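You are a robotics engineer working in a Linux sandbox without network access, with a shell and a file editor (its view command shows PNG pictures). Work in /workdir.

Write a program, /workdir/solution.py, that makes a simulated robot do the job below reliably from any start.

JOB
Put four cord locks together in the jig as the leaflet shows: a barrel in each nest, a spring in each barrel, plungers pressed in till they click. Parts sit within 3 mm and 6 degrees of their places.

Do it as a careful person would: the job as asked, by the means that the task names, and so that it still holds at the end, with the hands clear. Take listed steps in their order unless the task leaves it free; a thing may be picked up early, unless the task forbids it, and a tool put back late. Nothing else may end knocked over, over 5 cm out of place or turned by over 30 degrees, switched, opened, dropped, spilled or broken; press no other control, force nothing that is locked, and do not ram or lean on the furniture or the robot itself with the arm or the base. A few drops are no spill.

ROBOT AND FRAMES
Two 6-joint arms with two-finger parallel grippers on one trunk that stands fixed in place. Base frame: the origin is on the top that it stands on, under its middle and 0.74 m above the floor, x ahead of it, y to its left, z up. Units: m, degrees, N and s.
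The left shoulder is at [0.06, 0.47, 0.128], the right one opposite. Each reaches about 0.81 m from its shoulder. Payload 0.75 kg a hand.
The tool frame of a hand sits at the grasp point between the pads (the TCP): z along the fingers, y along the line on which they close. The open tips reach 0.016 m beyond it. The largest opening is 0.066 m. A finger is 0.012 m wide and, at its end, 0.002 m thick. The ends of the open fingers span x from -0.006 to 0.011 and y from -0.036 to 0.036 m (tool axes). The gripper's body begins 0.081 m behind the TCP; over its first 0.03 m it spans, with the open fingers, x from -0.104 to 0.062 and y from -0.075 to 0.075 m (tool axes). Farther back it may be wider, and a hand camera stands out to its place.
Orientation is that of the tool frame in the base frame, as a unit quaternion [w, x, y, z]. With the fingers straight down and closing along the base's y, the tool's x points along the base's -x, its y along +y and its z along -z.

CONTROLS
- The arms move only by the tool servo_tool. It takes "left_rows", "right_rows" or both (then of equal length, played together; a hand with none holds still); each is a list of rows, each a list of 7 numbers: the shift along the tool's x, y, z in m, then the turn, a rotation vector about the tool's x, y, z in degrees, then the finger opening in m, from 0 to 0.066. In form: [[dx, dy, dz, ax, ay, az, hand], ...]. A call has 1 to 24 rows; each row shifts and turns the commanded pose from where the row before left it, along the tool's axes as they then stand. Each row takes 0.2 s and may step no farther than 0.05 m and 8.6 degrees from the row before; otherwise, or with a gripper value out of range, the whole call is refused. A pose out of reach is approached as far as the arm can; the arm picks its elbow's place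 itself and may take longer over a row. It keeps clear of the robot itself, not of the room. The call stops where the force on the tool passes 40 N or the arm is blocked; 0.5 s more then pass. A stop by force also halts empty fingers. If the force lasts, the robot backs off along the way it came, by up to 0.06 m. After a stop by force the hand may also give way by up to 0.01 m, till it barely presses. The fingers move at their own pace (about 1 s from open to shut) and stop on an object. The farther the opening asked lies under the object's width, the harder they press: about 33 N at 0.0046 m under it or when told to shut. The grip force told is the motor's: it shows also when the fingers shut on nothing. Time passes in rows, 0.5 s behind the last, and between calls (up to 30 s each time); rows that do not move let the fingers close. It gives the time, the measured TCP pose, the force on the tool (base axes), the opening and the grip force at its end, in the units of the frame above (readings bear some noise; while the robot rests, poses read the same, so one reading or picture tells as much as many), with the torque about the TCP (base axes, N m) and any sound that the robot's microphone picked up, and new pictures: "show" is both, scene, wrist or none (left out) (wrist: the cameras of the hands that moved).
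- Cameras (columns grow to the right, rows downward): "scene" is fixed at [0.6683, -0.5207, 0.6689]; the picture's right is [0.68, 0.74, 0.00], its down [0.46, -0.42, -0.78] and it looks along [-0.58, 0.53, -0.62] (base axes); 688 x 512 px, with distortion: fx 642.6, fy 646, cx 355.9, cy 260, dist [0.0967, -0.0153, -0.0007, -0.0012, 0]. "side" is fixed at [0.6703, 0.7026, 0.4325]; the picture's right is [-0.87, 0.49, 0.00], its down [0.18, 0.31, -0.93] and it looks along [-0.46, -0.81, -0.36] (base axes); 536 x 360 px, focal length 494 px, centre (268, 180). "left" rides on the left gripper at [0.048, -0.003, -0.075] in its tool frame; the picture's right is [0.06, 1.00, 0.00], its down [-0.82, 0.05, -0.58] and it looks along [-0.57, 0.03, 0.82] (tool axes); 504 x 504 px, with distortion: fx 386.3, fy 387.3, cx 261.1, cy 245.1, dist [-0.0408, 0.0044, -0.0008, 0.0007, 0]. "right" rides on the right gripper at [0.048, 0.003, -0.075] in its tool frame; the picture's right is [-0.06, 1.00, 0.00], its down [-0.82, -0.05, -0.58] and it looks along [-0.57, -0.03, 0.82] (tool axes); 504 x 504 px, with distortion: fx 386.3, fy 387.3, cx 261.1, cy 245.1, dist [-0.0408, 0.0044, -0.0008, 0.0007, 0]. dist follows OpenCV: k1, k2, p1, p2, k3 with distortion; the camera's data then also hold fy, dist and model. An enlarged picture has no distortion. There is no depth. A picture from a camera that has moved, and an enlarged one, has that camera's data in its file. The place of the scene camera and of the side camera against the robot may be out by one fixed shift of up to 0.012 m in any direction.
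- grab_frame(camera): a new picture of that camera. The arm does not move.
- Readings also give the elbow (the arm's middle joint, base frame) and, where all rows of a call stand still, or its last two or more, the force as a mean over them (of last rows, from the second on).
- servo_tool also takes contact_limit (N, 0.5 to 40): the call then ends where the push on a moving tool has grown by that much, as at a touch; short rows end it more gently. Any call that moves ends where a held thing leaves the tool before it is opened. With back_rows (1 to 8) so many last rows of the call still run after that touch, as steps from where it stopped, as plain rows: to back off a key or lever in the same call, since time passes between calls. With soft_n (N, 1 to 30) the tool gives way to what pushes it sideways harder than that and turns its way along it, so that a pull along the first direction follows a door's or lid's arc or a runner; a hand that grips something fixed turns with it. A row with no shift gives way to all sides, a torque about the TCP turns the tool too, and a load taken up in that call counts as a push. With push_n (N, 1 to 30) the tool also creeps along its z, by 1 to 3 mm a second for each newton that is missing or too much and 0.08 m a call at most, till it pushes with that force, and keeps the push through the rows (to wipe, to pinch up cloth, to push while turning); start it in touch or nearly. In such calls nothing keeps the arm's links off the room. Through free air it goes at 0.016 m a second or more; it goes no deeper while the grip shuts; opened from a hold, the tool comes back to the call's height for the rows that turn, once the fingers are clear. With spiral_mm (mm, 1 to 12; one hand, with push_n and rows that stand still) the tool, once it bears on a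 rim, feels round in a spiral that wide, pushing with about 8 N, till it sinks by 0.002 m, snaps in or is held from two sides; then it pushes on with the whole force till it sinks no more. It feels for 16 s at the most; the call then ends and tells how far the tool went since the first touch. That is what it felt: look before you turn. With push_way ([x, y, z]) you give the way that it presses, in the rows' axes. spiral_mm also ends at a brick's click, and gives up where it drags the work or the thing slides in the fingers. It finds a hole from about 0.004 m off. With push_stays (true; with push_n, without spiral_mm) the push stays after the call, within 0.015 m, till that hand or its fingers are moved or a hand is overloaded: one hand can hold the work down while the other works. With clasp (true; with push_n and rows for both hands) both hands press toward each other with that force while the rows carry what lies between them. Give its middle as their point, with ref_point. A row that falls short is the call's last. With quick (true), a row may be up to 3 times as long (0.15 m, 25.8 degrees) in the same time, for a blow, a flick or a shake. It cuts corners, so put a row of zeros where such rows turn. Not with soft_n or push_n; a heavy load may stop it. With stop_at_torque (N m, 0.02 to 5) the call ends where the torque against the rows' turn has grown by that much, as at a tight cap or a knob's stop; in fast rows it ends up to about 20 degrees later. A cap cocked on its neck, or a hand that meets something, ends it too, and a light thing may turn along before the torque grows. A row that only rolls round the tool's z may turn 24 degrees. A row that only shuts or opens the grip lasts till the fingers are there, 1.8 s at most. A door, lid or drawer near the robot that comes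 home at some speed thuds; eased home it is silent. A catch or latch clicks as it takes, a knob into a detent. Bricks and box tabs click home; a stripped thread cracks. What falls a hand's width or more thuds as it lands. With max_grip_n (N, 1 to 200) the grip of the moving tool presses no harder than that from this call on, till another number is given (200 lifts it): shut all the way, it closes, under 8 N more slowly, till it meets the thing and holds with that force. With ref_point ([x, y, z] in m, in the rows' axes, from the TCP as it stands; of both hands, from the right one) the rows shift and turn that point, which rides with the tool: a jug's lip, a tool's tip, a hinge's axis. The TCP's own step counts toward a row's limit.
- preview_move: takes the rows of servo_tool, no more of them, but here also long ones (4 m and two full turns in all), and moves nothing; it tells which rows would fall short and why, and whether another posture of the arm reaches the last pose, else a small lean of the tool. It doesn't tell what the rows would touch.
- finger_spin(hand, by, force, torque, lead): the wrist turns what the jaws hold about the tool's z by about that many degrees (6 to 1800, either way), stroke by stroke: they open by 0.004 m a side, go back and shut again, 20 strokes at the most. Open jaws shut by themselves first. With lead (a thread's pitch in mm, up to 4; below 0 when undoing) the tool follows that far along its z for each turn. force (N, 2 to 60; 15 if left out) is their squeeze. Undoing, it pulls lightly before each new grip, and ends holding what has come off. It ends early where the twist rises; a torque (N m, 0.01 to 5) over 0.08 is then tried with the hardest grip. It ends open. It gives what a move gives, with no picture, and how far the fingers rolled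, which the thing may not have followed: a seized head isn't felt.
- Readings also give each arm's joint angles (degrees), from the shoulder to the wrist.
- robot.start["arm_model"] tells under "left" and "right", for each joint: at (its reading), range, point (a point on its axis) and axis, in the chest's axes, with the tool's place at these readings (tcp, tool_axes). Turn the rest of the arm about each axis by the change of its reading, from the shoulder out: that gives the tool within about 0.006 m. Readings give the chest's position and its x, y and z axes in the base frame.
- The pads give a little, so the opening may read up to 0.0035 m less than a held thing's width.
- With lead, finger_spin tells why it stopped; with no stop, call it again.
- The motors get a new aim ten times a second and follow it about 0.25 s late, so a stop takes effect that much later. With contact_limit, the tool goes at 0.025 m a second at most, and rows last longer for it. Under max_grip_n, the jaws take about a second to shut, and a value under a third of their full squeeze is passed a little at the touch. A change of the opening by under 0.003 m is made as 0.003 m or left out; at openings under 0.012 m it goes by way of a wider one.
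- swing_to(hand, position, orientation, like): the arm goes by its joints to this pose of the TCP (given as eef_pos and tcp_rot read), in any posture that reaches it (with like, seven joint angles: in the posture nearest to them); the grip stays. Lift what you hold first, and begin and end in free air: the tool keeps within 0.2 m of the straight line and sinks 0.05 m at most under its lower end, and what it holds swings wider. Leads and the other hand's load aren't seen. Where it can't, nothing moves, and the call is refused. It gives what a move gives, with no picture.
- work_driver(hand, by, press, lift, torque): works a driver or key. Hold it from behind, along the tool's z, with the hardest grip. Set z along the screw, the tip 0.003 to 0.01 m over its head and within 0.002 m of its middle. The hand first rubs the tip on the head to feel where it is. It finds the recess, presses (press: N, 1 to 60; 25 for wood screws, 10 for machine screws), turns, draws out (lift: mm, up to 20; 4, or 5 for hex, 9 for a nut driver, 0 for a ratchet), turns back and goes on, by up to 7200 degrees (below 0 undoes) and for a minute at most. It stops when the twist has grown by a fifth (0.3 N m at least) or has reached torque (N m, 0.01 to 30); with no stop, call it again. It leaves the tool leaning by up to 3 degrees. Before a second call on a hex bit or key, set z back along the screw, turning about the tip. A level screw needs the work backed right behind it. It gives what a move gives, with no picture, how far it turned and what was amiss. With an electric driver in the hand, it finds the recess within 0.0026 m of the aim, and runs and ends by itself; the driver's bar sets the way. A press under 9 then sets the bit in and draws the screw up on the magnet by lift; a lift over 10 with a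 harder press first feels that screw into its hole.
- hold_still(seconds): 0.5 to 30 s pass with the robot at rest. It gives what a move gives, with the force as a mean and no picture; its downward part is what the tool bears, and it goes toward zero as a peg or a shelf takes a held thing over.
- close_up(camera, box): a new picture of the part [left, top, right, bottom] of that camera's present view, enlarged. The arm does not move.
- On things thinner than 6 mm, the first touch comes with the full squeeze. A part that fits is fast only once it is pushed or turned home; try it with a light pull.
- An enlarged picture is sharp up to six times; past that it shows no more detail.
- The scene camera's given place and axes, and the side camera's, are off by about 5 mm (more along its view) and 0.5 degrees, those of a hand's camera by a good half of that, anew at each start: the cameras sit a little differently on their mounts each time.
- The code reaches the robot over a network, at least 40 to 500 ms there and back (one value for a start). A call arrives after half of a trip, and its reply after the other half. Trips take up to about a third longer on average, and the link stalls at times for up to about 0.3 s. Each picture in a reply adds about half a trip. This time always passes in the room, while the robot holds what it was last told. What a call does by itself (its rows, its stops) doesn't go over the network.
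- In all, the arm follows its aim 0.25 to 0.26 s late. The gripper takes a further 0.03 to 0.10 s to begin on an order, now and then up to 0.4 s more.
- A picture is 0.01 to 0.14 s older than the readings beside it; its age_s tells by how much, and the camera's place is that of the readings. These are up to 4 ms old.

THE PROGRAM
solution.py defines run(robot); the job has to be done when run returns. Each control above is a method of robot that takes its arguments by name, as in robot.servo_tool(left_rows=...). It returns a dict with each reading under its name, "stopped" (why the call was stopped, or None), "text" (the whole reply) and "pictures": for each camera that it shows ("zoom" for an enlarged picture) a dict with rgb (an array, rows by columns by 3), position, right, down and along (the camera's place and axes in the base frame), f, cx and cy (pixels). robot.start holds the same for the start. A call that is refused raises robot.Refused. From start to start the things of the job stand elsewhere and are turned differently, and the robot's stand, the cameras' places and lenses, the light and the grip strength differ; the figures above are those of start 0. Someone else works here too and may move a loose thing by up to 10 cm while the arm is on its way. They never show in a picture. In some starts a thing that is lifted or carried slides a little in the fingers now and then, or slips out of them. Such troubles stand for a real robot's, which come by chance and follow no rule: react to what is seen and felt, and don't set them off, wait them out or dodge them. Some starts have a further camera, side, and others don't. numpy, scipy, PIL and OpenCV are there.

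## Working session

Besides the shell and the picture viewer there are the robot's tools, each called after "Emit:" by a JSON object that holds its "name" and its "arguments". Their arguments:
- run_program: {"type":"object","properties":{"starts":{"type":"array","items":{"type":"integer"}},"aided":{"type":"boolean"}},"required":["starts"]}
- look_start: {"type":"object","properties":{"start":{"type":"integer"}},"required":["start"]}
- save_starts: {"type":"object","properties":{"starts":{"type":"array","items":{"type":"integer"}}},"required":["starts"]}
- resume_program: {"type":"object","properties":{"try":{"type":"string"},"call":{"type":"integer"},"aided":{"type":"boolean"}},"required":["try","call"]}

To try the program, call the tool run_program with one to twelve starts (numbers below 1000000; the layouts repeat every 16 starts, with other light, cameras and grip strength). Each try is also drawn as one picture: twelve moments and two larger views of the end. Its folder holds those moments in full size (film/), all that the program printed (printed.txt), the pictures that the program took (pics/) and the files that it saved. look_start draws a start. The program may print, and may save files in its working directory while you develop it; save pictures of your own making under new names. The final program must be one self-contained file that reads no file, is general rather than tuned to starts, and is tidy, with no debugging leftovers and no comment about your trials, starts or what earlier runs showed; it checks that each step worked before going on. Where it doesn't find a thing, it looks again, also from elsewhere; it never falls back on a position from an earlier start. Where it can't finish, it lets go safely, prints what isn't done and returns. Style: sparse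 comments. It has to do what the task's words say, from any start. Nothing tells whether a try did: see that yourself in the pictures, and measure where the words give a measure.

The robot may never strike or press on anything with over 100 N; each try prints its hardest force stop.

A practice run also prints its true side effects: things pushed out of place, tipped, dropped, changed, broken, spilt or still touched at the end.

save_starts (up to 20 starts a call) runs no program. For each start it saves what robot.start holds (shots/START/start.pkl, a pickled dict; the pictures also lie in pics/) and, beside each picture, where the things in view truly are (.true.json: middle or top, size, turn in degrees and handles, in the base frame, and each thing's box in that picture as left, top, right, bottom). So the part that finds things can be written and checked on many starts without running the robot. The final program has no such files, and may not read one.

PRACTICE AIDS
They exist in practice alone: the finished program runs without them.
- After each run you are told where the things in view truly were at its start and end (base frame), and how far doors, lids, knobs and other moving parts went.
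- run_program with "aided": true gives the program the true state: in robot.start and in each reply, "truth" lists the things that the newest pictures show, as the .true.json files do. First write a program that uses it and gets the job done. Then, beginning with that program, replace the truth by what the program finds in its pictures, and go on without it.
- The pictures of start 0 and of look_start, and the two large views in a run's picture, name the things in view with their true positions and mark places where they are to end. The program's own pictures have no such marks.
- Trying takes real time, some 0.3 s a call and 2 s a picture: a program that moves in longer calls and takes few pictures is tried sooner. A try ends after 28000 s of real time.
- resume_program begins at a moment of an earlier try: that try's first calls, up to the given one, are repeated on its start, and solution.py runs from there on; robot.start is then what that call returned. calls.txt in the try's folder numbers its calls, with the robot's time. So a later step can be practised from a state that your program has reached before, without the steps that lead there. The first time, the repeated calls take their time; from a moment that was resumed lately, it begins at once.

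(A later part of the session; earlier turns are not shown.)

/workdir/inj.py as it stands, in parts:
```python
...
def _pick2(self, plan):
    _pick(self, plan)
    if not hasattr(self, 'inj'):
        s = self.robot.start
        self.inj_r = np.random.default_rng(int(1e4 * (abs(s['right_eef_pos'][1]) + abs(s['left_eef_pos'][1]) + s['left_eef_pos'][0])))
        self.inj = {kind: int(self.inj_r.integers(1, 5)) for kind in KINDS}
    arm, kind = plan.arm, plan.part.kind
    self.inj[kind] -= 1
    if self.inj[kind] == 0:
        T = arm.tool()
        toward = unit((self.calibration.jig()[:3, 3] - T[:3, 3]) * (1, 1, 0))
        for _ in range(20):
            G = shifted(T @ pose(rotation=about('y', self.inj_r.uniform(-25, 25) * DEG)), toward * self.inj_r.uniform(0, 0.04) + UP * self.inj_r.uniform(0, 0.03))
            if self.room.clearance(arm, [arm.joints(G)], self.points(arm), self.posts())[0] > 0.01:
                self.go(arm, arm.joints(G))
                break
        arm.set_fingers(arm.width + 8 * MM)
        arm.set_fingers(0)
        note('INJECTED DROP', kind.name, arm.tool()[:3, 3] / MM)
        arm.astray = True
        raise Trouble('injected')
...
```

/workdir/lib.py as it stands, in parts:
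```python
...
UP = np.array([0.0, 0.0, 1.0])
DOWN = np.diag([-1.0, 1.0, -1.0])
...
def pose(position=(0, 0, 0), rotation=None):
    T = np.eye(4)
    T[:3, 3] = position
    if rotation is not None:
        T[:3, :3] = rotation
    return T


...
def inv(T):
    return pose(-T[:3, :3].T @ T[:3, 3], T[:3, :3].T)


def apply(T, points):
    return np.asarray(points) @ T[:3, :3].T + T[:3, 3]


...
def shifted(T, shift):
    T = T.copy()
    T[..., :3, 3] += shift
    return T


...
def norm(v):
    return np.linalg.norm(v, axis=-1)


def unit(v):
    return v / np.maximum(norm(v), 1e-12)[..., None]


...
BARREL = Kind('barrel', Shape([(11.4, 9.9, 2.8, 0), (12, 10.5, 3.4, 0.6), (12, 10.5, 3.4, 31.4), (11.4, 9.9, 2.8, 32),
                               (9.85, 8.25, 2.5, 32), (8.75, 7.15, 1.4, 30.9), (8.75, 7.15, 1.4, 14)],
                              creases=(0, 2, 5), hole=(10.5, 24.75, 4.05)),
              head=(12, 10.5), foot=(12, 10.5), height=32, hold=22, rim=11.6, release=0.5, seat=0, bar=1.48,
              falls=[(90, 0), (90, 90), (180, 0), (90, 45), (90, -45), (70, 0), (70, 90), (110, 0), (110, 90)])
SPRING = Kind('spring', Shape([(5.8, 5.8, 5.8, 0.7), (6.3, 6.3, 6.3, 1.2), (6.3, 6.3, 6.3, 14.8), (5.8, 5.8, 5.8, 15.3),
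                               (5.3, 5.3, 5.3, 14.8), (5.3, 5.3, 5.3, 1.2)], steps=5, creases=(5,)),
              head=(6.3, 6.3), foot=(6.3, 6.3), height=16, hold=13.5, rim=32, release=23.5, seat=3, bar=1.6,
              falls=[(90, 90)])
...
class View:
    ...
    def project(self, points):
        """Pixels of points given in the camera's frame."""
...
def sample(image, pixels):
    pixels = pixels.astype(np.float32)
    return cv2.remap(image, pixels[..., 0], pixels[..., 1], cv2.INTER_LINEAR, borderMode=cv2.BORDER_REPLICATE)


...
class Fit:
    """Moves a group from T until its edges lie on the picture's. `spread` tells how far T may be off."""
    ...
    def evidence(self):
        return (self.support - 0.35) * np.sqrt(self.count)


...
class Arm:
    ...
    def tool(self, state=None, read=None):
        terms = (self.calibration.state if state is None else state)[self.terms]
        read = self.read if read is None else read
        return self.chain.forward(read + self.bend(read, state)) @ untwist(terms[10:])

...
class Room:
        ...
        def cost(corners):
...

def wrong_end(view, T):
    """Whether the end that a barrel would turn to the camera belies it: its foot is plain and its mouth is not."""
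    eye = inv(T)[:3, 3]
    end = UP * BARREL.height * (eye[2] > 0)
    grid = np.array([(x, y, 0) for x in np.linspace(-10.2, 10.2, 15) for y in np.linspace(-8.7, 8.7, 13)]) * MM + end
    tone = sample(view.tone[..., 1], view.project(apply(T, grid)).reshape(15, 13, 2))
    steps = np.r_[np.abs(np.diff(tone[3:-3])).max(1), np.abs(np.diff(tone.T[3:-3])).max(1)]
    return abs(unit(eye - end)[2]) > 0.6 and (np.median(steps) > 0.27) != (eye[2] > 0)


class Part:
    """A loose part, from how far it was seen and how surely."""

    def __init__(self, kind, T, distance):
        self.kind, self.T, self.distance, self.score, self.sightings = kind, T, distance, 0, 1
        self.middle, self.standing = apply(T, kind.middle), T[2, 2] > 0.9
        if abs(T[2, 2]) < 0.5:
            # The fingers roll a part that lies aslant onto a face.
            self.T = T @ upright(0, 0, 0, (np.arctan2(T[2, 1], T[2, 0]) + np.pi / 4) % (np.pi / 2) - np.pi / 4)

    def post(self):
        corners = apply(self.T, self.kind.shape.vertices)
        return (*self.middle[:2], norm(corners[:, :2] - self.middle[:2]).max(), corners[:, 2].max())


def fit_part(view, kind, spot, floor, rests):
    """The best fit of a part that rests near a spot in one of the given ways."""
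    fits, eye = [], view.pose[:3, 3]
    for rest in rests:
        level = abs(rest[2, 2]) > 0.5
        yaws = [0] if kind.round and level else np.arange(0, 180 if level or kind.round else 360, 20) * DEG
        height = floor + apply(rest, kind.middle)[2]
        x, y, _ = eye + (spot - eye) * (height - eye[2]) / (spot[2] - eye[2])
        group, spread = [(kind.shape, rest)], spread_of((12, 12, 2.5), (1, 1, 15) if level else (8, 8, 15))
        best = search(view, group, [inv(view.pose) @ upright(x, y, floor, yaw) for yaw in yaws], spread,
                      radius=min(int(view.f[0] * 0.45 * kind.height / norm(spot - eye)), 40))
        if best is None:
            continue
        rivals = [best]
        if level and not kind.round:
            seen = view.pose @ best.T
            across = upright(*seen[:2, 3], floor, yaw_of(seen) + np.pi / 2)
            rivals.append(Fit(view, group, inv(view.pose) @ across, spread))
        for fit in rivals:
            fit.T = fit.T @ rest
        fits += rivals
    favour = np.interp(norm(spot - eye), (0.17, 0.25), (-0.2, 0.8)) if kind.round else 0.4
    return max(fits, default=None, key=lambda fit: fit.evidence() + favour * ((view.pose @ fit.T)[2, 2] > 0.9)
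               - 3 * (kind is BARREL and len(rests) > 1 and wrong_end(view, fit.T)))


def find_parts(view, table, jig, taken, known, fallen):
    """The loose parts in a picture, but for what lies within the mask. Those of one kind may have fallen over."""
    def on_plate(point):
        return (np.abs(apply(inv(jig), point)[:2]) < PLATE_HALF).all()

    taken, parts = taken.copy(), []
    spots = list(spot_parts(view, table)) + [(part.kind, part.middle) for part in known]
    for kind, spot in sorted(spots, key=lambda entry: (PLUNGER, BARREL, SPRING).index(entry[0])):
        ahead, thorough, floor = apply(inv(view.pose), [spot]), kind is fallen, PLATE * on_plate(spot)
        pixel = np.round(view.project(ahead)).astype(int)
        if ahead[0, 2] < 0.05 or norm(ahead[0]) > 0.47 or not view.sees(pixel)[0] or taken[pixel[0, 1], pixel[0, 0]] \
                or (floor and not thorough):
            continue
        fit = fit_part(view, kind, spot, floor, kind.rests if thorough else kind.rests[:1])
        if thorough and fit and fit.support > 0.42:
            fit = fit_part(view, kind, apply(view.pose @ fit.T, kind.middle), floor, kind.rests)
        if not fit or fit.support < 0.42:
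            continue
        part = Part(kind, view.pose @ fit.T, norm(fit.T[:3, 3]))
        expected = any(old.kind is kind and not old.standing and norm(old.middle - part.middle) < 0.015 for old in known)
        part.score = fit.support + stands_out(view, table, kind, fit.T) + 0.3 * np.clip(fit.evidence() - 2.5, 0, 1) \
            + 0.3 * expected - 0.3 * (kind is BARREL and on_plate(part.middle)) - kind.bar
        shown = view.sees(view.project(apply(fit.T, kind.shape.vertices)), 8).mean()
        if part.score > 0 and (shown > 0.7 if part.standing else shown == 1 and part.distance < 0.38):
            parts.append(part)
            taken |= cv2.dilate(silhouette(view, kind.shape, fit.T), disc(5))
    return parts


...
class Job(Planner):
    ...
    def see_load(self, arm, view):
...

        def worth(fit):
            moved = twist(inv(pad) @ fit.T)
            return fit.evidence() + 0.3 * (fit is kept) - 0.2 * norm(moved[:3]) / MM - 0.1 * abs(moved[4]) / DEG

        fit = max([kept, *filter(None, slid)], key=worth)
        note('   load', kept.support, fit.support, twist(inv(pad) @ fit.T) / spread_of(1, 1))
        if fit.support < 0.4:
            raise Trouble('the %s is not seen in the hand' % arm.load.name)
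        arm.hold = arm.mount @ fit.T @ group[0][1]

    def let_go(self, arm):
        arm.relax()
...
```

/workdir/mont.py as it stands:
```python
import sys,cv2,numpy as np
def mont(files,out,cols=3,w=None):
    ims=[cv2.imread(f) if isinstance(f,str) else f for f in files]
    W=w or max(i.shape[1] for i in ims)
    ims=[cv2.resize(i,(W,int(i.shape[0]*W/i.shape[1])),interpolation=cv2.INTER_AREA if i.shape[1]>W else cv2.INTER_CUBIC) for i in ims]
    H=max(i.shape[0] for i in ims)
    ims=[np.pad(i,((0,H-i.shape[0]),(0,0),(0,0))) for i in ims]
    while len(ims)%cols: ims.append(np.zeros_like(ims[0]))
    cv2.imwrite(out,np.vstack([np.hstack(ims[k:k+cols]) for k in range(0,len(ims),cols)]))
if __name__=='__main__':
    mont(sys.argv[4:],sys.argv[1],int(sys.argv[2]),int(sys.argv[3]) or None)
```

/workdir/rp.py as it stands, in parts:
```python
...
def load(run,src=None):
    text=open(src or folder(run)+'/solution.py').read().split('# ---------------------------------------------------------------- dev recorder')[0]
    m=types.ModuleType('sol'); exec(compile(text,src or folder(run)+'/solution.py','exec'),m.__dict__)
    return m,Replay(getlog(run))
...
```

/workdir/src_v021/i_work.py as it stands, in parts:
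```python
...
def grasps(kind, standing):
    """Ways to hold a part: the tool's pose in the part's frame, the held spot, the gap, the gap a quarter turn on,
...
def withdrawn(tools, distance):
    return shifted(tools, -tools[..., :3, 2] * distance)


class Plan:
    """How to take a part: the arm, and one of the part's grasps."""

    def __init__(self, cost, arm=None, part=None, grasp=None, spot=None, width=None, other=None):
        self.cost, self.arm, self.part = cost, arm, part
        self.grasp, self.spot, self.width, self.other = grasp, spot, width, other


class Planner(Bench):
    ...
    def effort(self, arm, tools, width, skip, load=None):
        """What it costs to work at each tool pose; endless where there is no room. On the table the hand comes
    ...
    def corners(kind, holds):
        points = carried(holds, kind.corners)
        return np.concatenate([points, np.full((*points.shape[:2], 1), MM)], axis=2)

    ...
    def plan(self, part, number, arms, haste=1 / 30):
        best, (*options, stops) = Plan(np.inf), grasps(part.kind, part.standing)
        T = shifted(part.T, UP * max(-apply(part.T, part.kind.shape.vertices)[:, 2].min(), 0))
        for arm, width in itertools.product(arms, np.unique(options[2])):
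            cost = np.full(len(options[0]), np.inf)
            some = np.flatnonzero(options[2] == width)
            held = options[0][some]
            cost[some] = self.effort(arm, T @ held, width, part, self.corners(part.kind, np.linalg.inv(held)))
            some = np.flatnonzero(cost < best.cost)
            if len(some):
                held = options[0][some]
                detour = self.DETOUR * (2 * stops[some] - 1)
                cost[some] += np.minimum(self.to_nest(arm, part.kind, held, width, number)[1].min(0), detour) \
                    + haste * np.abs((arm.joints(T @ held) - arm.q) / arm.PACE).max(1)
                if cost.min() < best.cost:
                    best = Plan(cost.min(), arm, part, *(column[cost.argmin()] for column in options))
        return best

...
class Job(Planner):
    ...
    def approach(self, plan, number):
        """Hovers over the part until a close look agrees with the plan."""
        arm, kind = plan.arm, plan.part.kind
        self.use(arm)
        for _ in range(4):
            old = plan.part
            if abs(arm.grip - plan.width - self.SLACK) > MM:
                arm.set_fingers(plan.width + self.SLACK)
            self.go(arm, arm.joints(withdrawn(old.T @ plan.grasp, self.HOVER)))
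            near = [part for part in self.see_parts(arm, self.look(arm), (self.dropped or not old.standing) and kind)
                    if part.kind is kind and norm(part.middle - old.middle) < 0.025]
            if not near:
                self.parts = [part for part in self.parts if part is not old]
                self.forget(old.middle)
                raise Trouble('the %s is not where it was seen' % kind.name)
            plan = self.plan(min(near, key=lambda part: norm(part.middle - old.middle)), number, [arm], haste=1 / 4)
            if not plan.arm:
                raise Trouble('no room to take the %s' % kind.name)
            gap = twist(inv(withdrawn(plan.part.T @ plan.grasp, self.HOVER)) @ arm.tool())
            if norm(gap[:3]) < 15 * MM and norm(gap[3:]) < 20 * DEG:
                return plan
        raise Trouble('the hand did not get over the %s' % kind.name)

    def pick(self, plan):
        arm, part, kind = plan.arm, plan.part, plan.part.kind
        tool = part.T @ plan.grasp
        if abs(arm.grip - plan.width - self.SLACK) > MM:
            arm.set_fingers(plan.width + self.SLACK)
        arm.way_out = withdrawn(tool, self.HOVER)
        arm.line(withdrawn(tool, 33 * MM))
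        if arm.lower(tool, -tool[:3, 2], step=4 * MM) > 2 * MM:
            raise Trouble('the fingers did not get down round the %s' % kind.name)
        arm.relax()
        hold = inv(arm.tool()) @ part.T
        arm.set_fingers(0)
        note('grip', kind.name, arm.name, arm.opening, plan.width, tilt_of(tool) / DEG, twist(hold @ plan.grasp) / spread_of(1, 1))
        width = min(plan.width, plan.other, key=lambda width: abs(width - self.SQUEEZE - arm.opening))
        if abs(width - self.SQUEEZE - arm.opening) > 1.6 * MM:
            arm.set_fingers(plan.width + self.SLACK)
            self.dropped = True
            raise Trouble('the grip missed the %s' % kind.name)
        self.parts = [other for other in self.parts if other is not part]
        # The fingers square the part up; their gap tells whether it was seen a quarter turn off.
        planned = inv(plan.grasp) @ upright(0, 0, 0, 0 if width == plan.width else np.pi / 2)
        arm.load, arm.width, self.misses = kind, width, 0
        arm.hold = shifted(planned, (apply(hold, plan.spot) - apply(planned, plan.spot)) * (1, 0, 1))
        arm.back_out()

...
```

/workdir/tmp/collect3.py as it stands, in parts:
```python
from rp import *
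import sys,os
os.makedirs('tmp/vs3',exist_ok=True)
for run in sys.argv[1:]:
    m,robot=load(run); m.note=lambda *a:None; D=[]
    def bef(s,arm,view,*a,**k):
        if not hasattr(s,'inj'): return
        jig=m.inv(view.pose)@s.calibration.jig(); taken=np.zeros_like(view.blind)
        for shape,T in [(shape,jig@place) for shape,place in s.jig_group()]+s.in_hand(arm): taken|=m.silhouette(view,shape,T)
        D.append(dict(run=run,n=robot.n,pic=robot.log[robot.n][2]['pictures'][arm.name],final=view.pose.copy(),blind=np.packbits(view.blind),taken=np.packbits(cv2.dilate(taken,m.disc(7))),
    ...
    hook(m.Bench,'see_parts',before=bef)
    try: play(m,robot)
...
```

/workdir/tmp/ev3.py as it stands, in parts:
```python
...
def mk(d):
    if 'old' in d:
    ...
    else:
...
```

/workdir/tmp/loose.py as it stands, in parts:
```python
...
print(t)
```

```bash
cd /workdir; rm -rf src_v021; cp -r src src_v021; for s in 9; do echo == $s; grep -v "   lower\|   ring\|   seated" runs/021_start$s/notes.txt | cut -c1-130 | sed -n '/INJECTED DROP spring/,$p' | head -80; done; for s in 1; do echo == $s; grep -v "   lower\|   ring\|   seated" runs/021_start$s/notes.txt | cut -c1-130 | sed -n '/INJECTED DROP barrel/,$p' | head -40; done; ./py tmp/loose.py 021_start1 021_start9 021_start8 | cut -c1-110 | head -60
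```

```text
== 9
INJECTED DROP spring [245.71 179.91  78.05]
TROUBLE injected
lost spring
fill spring 1 [0.41 2.07]
grip spring left 0.0109 0.0126 0.1325 [-0.8  -0.65  0.76  0.08 -0.03 -0.1 ]
   load 0.7604 0.7604 [ 0.    0.03  0.17  0.02 -0.38  0.  ]
insert spring left 1 22.9388 23.5 2.8186 0.3265 75.969
fill spring 2 [2.06]
grip spring left 0.0111 0.0126 16.1336 [ 0.6   0.99 -0.37  0.02 -0.02  0.54]
   load 0.6661 0.6661 [-0.02 -0.08 -0.58 -0.06 -0.14  0.  ]
insert spring left 2 23.8971 25.6679 0.7292 15.809 85.3525
fill spring 3 []
fill spring 3 [25.46]
TROUBLE the hand did not get over the spring
fill spring 3 [0.35]
grip spring left 0.0113 0.0126 19.5139 [-0.19  0.33 -0.12 -0.15 -0.16  0.1 ]
set down spring [224.   174.93   6.3 ] 90.0
   load 0.6171 0.6171 [-0.   -0.03 -0.3   0.   -0.05 -0.02]
fill spring 3 [16.15]
grip spring left 0.0111 0.0126 1.1515 [ 0.22 -0.85  0.49  0.1   0.08 -0.24]
set down spring [276.  224.    6.3] 90.0
   load 0.7109 0.7109 [-0.01  0.11 -0.59 -0.    0.02  0.05]
fill spring 3 [16.64]
grip spring left 0.0111 0.0126 2.7578 [-0.26  0.46 -0.2   0.25  0.03  0.35]
set down spring [280.   174.93   6.3 ] 90.0
   load 0.3674 0.7336 [ 0.05  0.01 -1.09  0.    0.16 -0.19]
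fill spring 3 [16.64]
grip spring right 0.0111 0.0126 40.6385 [ 0.66 -0.15  0.57 -0.05  0.26 -0.18]
set down spring [ 116.  -144.     6.3] 90.0
   load 0.3631 0.7647 [ 0.04 -0.16  3.24 -0.   -0.02 -0.08]
fill spring 3 [15.95]
grip spring right 0.0143 0.0126 2.0758 [-0.18 -1.   -0.65  0.46  0.09  0.25]
TROUBLE the grip missed the spring
fill spring 3 [25.88]
grip spring right 0.0145 0.0126 1.8351 [ 0.43  0.08  0.14  0.17  0.13 -0.02]
TROUBLE the grip missed the spring
fill spring 3 [26.56]
grip spring right 0.0143 0.0126 5.799 [ 0.54 -0.35 -0.52 -0.03  0.3  -0.04]
TROUBLE the grip missed the spring
fill spring 3 [26.55]
grip spring right 0.0143 0.0126 3.682 [ 0.46  0.31 -0.12 -0.12  0.13 -0.23]
TROUBLE the grip missed the spring
fill spring 3 [27.21]
grip spring right 0.0143 0.0126 3.1319 [-0.74  0.05 -0.78  0.01  0.18 -0.07]
TROUBLE the grip missed the spring
fill spring 3 [27.09]
grip spring right 0.0143 0.0126 3.2641 [-1.41  0.2  -1.68 -0.12 -0.46  0.06]
TROUBLE the grip missed the spring
fill spring 3 [27.82]
grip spring right 0.0143 0.0126 3.9888 [-0.63  0.88 -0.17 -0.12  0.05 -0.05]
TROUBLE the grip missed the spring
fill spring 3 [27.98]
grip spring right 0.0143 0.0126 4.5807 [-0.86 -0.14 -0.    0.18  0.01  0.1 ]
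TROUBLE the grip missed the spring
fill spring 3 [28.07]
grip spring right 0.0145 0.0126 1.8906 [-1.57 -0.74 -1.56  0.35 -0.51 -0.66]
TROUBLE the grip missed the spring
fill spring 3 [28.57]
grip spring left 0.0143 0.0126 19.4108 [ 0.05  0.49  0.52  0.01  0.09 -0.16]
TROUBLE the grip missed the spring
fill spring 3 [27.52]
grip spring left 0.0143 0.0126 20.1802 [ 0.38  0.46 -0.91 -0.22 -0.04  0.1 ]
TROUBLE the grip missed the spring
fill spring 3 [28.68]
grip spring left 0.0143 0.0126 19.9983 [ 0.41 -0.23  0.71  0.07  0.01 -0.06]
TROUBLE the grip missed the spring
fill spring 3 [29.25]
grip spring right 0.0143 0.0126 4.7911 [ 0.38  0.03 -0.6  -0.18  0.02  0.04]
TROUBLE the grip missed the spring
fill spring 3 [28.12]
grip spring right 0.0143 0.0126 0.1504 [-0.82 -0.    0.42 -0.03  0.04 -0.03]
TROUBLE the grip missed the spring
fill spring 3 [4.57]
TROUBLE the hand did not get over the spring
fill spring 3 [27.74]
grip spring right 0.0143 0.0126 3.6333 [-1.14 -1.53 -0.05  0.14 -0.5   0.08]
TROUBLE the grip missed the spring
fill spring 3 [28.35]
grip spring right 0.0143 0.0126 0.1066 [-1.14 -0.13 -1.54  0.1  -0.05  0.34]
TROUBLE the grip missed the spring
== 1
INJECTED DROP barrel [-13.45 304.26  90.58]
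TROUBLE injected
lost barrel
fill barrel 3 []
fill barrel 3 [inf]
fill barrel 3 [inf]
fill barrel 3 [inf]
fill barrel 3 [inf]
fill barrel 3 [inf]
fill barrel 3 [inf]
fill barrel 3 [inf]
fill barrel 3 [inf]
fill barrel 3 [inf]
fill barrel 3 [inf]
fill barrel 3 [inf]
fill barrel 3 [inf]
fill barrel 3 [inf]
fill barrel 3 [inf]
fill barrel 3 [inf]
fill barrel 3 [inf]
fill barrel 3 [inf]
fill barrel 3 [inf]
fill barrel 3 [inf]
fill barrel 3 [inf]
fill barrel 3 [inf]
fill barrel 3 [inf]
021_start9 143 cord lock barrel [ 0. 79. 16.] -50.0 0
021_start9 335 steel spring [321. 198.   6.] -73.0 90
021_start9 504 steel spring [237. 168.   6.] -150.0 90
021_start9 545 steel spring [282. 214.   6.] 0.0 90
021_start9 587 steel spring [283. 165.   6.] 150.0 90
021_start9 649 steel spring [ 117. -144.    6.] -90.0 90
021_start9 859 steel spring [ 114. -144.    6.] -96.0 90
021_start9 964 steel spring [ 112. -142.    6.] -104.0 90
021_start9 1139 steel spring [ 109. -141.    6.] -102.0 90
021_start9 1214 steel spring [ 105. -140.    6.] -103.0 90
021_start9 1247 steel spring [ 102. -139.    6.] -103.0 90
021_start8 236 steel spring [194. 276.   8.] -91.0 0
021_start8 236 cord lock barrel [ 55. 263.  11.] -29.0 90
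021_start8 236 steel spring [320. 405.   6.] -149.0 90
021_start8 237 steel spring [510. 519.   6.] 31.0 90
021_start8 238 steel spring [581. 561.   6.] 31.0 90
021_start8 239 steel spring [591. 567.   6.] -149.0 90
021_start8 240 steel spring [588. 566.   6.] -149.0 90
021_start8 241 steel spring [586. 564.   6.] -149.0 90
021_start8 295 cord lock barrel [-13. 147.  16.] -60.0 0
021_start8 368 steel spring [ 71. 128.   6.] -148.0 90
021_start8 419 steel spring [225. 168.   8.] 5.0 0
021_start8 545 steel spring [225. 192.   6.] 0.0 90
021_start8 664 steel spring [-14. 147.   6.] -60.0 90
021_start8 703 steel spring [173. 217.   8.] -14.0 0
{'name': 'leaflet', 'centre': [0.385, 0.064, 0.133], 'size': [0.42, 0.193, 0.265], 'yaw': -83.0, 'tilt': 0, 'f
```

```bash
cd /workdir && grep -c "TROUBLE" runs/01[678]_start*/notes.txt | grep -v ":0"; grep "TROUBLE" runs/01[78]_start*/notes.txt | cut -c1-110; cat > tmp/ev10.py <<'E'
from rp import *
import lib as m
from ev3 import mk,K
MM,DEG=m.MM,m.DEG
def coil_way(view,middle):
    steps=np.arange(-5,5.1,0.25)*MM
    grid=np.stack(np.meshgrid(steps,steps,0,indexing='ij'),-1).reshape(-1,3)+middle
    dx,dy=np.gradient(m.sample(view.tone[...,1],view.project(m.apply(m.inv(view.pose),grid)).reshape(len(steps),-1,2)))
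    way=np.sum((dx+1j*dy)**2*(m.norm(grid-middle)<5*MM).reshape(dx.shape))
    return np.angle(way)/2, abs(way)/np.sum((dx**2+dy**2)*(m.norm(grid-middle)<5*MM).reshape(dx.shape))
if __name__=='__main__':
  for c in [c for c in pickle.load(open('tmp/ev7.pkl','rb')) if all(c['fits']) and c['lying']][::2]:
    v,_=mk(c['d']); T=v.pose@c['fits'][1][0]; a,q=coil_way(v,m.apply(T,m.SPRING.middle)); b=np.arctan2(T[1,2],T[0,2])
    print('%s %d d%.2f true %5.0f  stripes %5.0f (%.2f) fit %5.0f'%(c['d']['run'],c['d']['n'],c['dist'],c['t']['yaw']%180,a/DEG%180,q,b/DEG%180))
E
PYTHONPATH=$PYTHONPATH:tmp ./py tmp/ev10.py
```

```text
runs/016_start10/notes.txt:2
runs/016_start12/notes.txt:1
runs/016_start13/notes.txt:2
runs/016_start20/notes.txt:1
runs/016_start30/notes.txt:1
runs/016_start6/notes.txt:5
runs/016_start7/notes.txt:2
runs/017_start12/notes.txt:1
runs/017_start16/notes.txt:4
runs/017_start17/notes.txt:1
runs/017_start21/notes.txt:1
runs/017_start24/notes.txt:2
runs/017_start25/notes.txt:2
runs/017_start27/notes.txt:1
runs/017_start6/notes.txt:2
runs/018_start19/notes.txt:1
runs/018_start23/notes.txt:2
runs/018_start26/notes.txt:1
runs/018_start33/notes.txt:2
runs/018_start34/notes.txt:2
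runs/018_start50/notes.txt:4
runs/017_start12/notes.txt:TROUBLE stopped in row 5 (left hand): the force on the tool passed its limit at 42 
runs/017_start16/notes.txt:TROUBLE stopped in row 6 (right hand): the force on the tool passed its limit at 48
runs/017_start16/notes.txt:TROUBLE stopped in row 6 (right hand): the force on the tool passed its limit at 46
runs/017_start16/notes.txt:TROUBLE stopped in row 5 (right hand): the force on the tool passed its limit at 45
runs/017_start16/notes.txt:TROUBLE stopped in row 5 (right hand): the force on the tool passed its limit at 40
runs/017_start17/notes.txt:TROUBLE the barrel is not where it was seen
runs/017_start21/notes.txt:TROUBLE the barrel is not where it was seen
runs/017_start24/notes.txt:TROUBLE the grip missed the plunger
runs/017_start24/notes.txt:TROUBLE the plunger is not where it was seen
runs/017_start25/notes.txt:TROUBLE the barrel is not where it was seen
runs/017_start25/notes.txt:TROUBLE the barrel did not go in
runs/017_start27/notes.txt:TROUBLE the barrel is not where it was seen
runs/017_start6/notes.txt:TROUBLE the jig is not seen
runs/017_start6/notes.txt:TROUBLE the jig is not seen
runs/018_start19/notes.txt:TROUBLE the plunger did not go in
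runs/018_start23/notes.txt:TROUBLE the barrel did not go in
runs/018_start23/notes.txt:TROUBLE the plunger is not where it was seen
runs/018_start26/notes.txt:TROUBLE the jig is not seen
runs/018_start33/notes.txt:TROUBLE the spring is not where it was seen
runs/018_start33/notes.txt:TROUBLE the spring sits too deep in the hand
runs/018_start34/notes.txt:TROUBLE the barrel is not where it was seen
runs/018_start34/notes.txt:TROUBLE the barrel did not go in
runs/018_start50/notes.txt:TROUBLE the grip missed the spring
runs/018_start50/notes.txt:TROUBLE the spring is not where it was seen
runs/018_start50/notes.txt:TROUBLE the plunger did not go in
runs/018_start50/notes.txt:TROUBLE the jig is not seen
020_start1 505 d0.31 true   141  stripes   102 (0.22) fit    59
020_start1 612 d0.16 true   151  stripes    62 (0.77) fit    58
020_start1 620 d0.15 true   151  stripes    64 (0.76) fit    66
020_start1 642 d0.15 true   151  stripes    60 (0.76) fit    60
020_start1 663 d0.32 true   151  stripes   151 (0.31) fit    49
020_start1 705 d0.15 true   120  stripes    30 (0.65) fit   124
020_start3 529 d0.14 true    12  stripes   107 (0.81) fit   103
020_start3 574 d0.14 true     0  stripes    89 (0.70) fit    90
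020_start3 616 d0.15 true   179  stripes    85 (0.83) fit    91
020_start3 674 d0.15 true   119  stripes    30 (0.72) fit    29
020_start3 712 d0.28 true   108  stripes    20 (0.31) fit    19
020_start3 749 d0.14 true   102  stripes    23 (0.74) fit    16
020_start3 810 d0.14 true    89  stripes     1 (0.76) fit   179
020_start3 865 d0.15 true   120  stripes    31 (0.77) fit    31
020_start3 871 d0.15 true   120  stripes    31 (0.59) fit    30
020_start3 916 d0.15 true   108  stripes    21 (0.72) fit    18
020_start3 922 d0.14 true   108  stripes    20 (0.75) fit    18
020_start3 983 d0.15 true    91  stripes     2 (0.68) fit     2
020_start3 989 d0.14 true    91  stripes   179 (0.76) fit     2
020_start3 1049 d0.15 true    90  stripes   178 (0.74) fit   179
020_start3 1055 d0.14 true    90  stripes   178 (0.72) fit     1
020_start3 1119 d0.15 true    86  stripes   173 (0.74) fit   177
020_start3 1125 d0.14 true    86  stripes   174 (0.75) fit   175
020_start3 1158 d0.15 true    90  stripes     0 (0.53) fit     0
020_start3 1164 d0.15 true    90  stripes     2 (0.52) fit     1
020_start3 1182 d0.15 true    90  stripes   179 (0.63) fit     0
020_start3 1188 d0.15 true    90  stripes   179 (0.50) fit     0
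020_start3 1237 d0.15 true    88  stripes   179 (0.70) fit   179
020_start9 522 d0.29 true   123  stripes   153 (0.31) fit    32
020_start9 566 d0.15 true     0  stripes    94 (0.43) fit   180
020_start9 606 d0.15 true   151  stripes    62 (0.68) fit    61
020_start9 625 d0.31 true   151  stripes   154 (0.61) fit    67
020_start9 644 d0.15 true   151  stripes    63 (0.02) fit   139
020_start9 677 d0.16 true   150  stripes    59 (0.72) fit    67
020_start9 730 d0.16 true   152  stripes   154 (0.14) fit   139
020_start9 736 d0.15 true   152  stripes   163 (0.07) fit   156
020_start9 772 d0.16 true   153  stripes    64 (0.67) fit    69
020_start9 821 d0.33 true   153  stripes   154 (0.79) fit    74
020_start9 828 d0.16 true   153  stripes    65 (0.78) fit    70
020_start9 834 d0.16 true   153  stripes    63 (0.66) fit    69
020_start9 854 d0.16 true   153  stripes    65 (0.69) fit    70
020_start9 889 d0.15 true   153  stripes   150 (0.10) fit   158
020_start9 923 d0.16 true   168  stripes    84 (0.48) fit    83
020_start9 985 d0.16 true   177  stripes    88 (0.52) fit    87
020_start9 1047 d0.16 true   179  stripes    88 (0.62) fit    95
020_start9 1109 d0.16 true     1  stripes    88 (0.57) fit    92
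```

```bash
cd /workdir && python3 - <<'E'
p='src/g_parts.py'; s=open(p).read()
old=s[s.index("def wrong_end("):s.index("class Part:")]
new='''def wrong_end(view, T):
    """Whether the end that a barrel would turn to the camera belies it: its foot is plain and its mouth is not."""
    eye = inv(T)[:3, 3]
    end = UP * BARREL.height * (eye[2] > 0)
    grid = np.array([(x, y, 0) for x in np.linspace(-10.2, 10.2, 15) for y in np.linspace(-8.7, 8.7, 13)]) * MM + end
    tone = sample(view.tone[..., 1], view.project(apply(T, grid)).reshape(15, 13, 2))
    steps = np.r_[np.abs(np.diff(tone[3:-3])).max(1), np.abs(np.diff(tone.T[3:-3])).max(1)]
    return abs(unit(eye - end)[2]) > 0.6 and (np.median(steps) > 0.27) != (eye[2] > 0)


def striped(view, T):
    """How clearly (-1 to 1) the picture shows coils across the axis of a spring that lies at T in the camera."""
    steps = np.linspace(-4, 4, 33) * MM
    across = unit(np.cross(T[:3, 2], T[:3, 3]))
    grid = apply(T, SPRING.middle) + steps[:, None, None] * T[:3, 2] + steps[:, None] * across
    along, aside = np.square(np.gradient(sample(view.tone[..., 1], view.project(grid.reshape(-1, 3)).reshape(33, 33, 2))))
    return (along - aside).sum() / ((along + aside).sum() + 1e-9)


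'''
s=s.replace(old,new)
s=s.replace("        if level and not kind.round:\n            seen","        if level != kind.round:\n            seen")
old=s[s.index("    favour = np.interp"):s.index("def find_parts(")]
new='''
    def worth(fit):
        standing = (view.pose @ fit.T)[2, 2] > 0.9
        if kind is SPRING and norm(spot - eye) < 0.2:
            return fit.evidence() + (0 if standing else min(3 * striped(view, fit.T) - 1, 0.4))
        return fit.evidence() + (0.8 if kind is SPRING else 0.4) * standing - 3 * (kind is BARREL and wrong_end(view, fit.T))

    return max(fits, default=None, key=worth if len(rests) > 1 else Fit.evidence)


'''
s=s.replace(old,new)
open(p,'w').write(s)
E
./build.sh inj.py; (./py tmp/collect3.py 021_start9 > tmp/c3a.txt 2>&1 &); cat > tmp/ev11.py <<'E'
from rp import *
import lib as m,collections
from multiprocessing import Pool
from ev3 import mk,K
C=[c for c in pickle.load(open('tmp/ev7.pkl','rb')) if all(c['fits']) and c['dist']<0.2]
def one(i):
    c=C[i]; v,_=mk(c['d']); f=m.fit_part(v,m.SPRING,np.array(c['t']['centre']),0,m.SPRING.rests)
    f=m.fit_part(v,m.SPRING,m.apply(v.pose@f.T,m.SPRING.middle),0,m.SPRING.rests); T=v.pose@f.T
    ly=abs(T[2,2])<0.5; e=(np.arctan2(T[1,2],T[0,2])/m.DEG-c['t']['yaw'])%180-90
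    return c['lying'],bool(ly),bool(ly and c['lying'] and abs(e)>20)
print(collections.Counter(Pool(2).map(one,range(len(C)))))
E
PYTHONPATH=$PYTHONPATH:tmp ./py tmp/ev11.py
```

```text
1726 lib.py
Counter({(True, True, False): 76, (False, False, False): 72, (True, False, False): 7})
```

```bash
cd /workdir && python3 - <<'E'
p='src/i_work.py'; s=open(p).read()
s=s.replace('''    """How to take a part: the arm, and one of the part's grasps."""

    def __init__(self, cost, arm=None, part=None, grasp=None, spot=None, width=None, other=None):
        self.cost, self.arm, self.part = cost, arm, part
''','''    """How to take a part: the arm, the part's pose and one of its grasps."""

    def __init__(self, cost, arm=None, part=None, T=None, grasp=None, spot=None, width=None, other=None):
        self.cost, self.arm, self.part, self.T = cost, arm, part, T
''')
old=s[s.index("        T = shifted(part.T, UP * max("):s.index("            cost = np.full(len(options[0]), np.inf)")]
new='''        sunk = max(-apply(part.T, part.kind.shape.vertices)[:, 2].min(), 0)
        # Either end of a spring may be its top.
        ways = [part.T] + [part.T @ pose(2 * SPRING.middle, DOWN)] * (part.kind is SPRING and not part.standing)
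        for arm, width, T in itertools.product(arms, np.unique(options[2]), ways):
'''
s=s.replace(old,new)
s=s.replace("cost[some] = self.effort(arm, T @ held, width, part, self.corners(part.kind, np.linalg.inv(held)))",
            "cost[some] = self.effort(arm, shifted(T, UP * sunk) @ held, width, part,\n                                     self.corners(part.kind, np.linalg.inv(held)))")
s=s.replace("best = Plan(cost.min(), arm, part, *(column","best = Plan(cost.min(), arm, part, T, *(column")
s=s.replace("withdrawn(old.T @ plan.grasp, self.HOVER)","withdrawn(plan.T @ plan.grasp, self.HOVER)").replace("withdrawn(plan.part.T @ plan.grasp, self.HOVER)","withdrawn(plan.T @ plan.grasp, self.HOVER)")
s=s.replace("        tool = part.T @ plan.grasp\n","        tool = plan.T @ plan.grasp\n").replace("hold = inv(arm.tool()) @ part.T\n","hold = inv(arm.tool()) @ plan.T\n")
open(p,'w').write(s)
E
grep -n "part\.T\|plan\.T" src/i_work.py; sed -i 's/self.inj = {kind: int(self.inj_r.integers(1, 5)) for kind in KINDS}/self.inj = {kind: int(self.inj_r.integers(1, 5)) if kind is not BARREL else 99 for kind in KINDS}/' inj.py; ./build.sh inj.py; ./py tmp/t.py 1 2 | tail -3; cat tmp/c3a.txt
```

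```text
77:        sunk = max(-apply(part.T, part.kind.shape.vertices)[:, 2].min(), 0)
79:        ways = [part.T] + [part.T @ pose(2 * SPRING.middle, DOWN)] * (part.kind is SPRING and not part.standing)
143:            self.go(arm, arm.joints(withdrawn(plan.T @ plan.grasp, self.HOVER)))
153:            gap = twist(inv(withdrawn(plan.T @ plan.grasp, self.HOVER)) @ arm.tool())
160:        tool = plan.T @ plan.grasp
168:        hold = inv(arm.tool()) @ plan.T
1729 lib.py
1 b3l(-1,338) 3.2/6.8 t32
2 b2l(-6,318) 1.8/4.9 t24 | b3l(43,290) 1.8/4.9 t24 | p3r(237,-164) 1.8/3.8 t-24 | p NONE [array([-43., -66.])]
```

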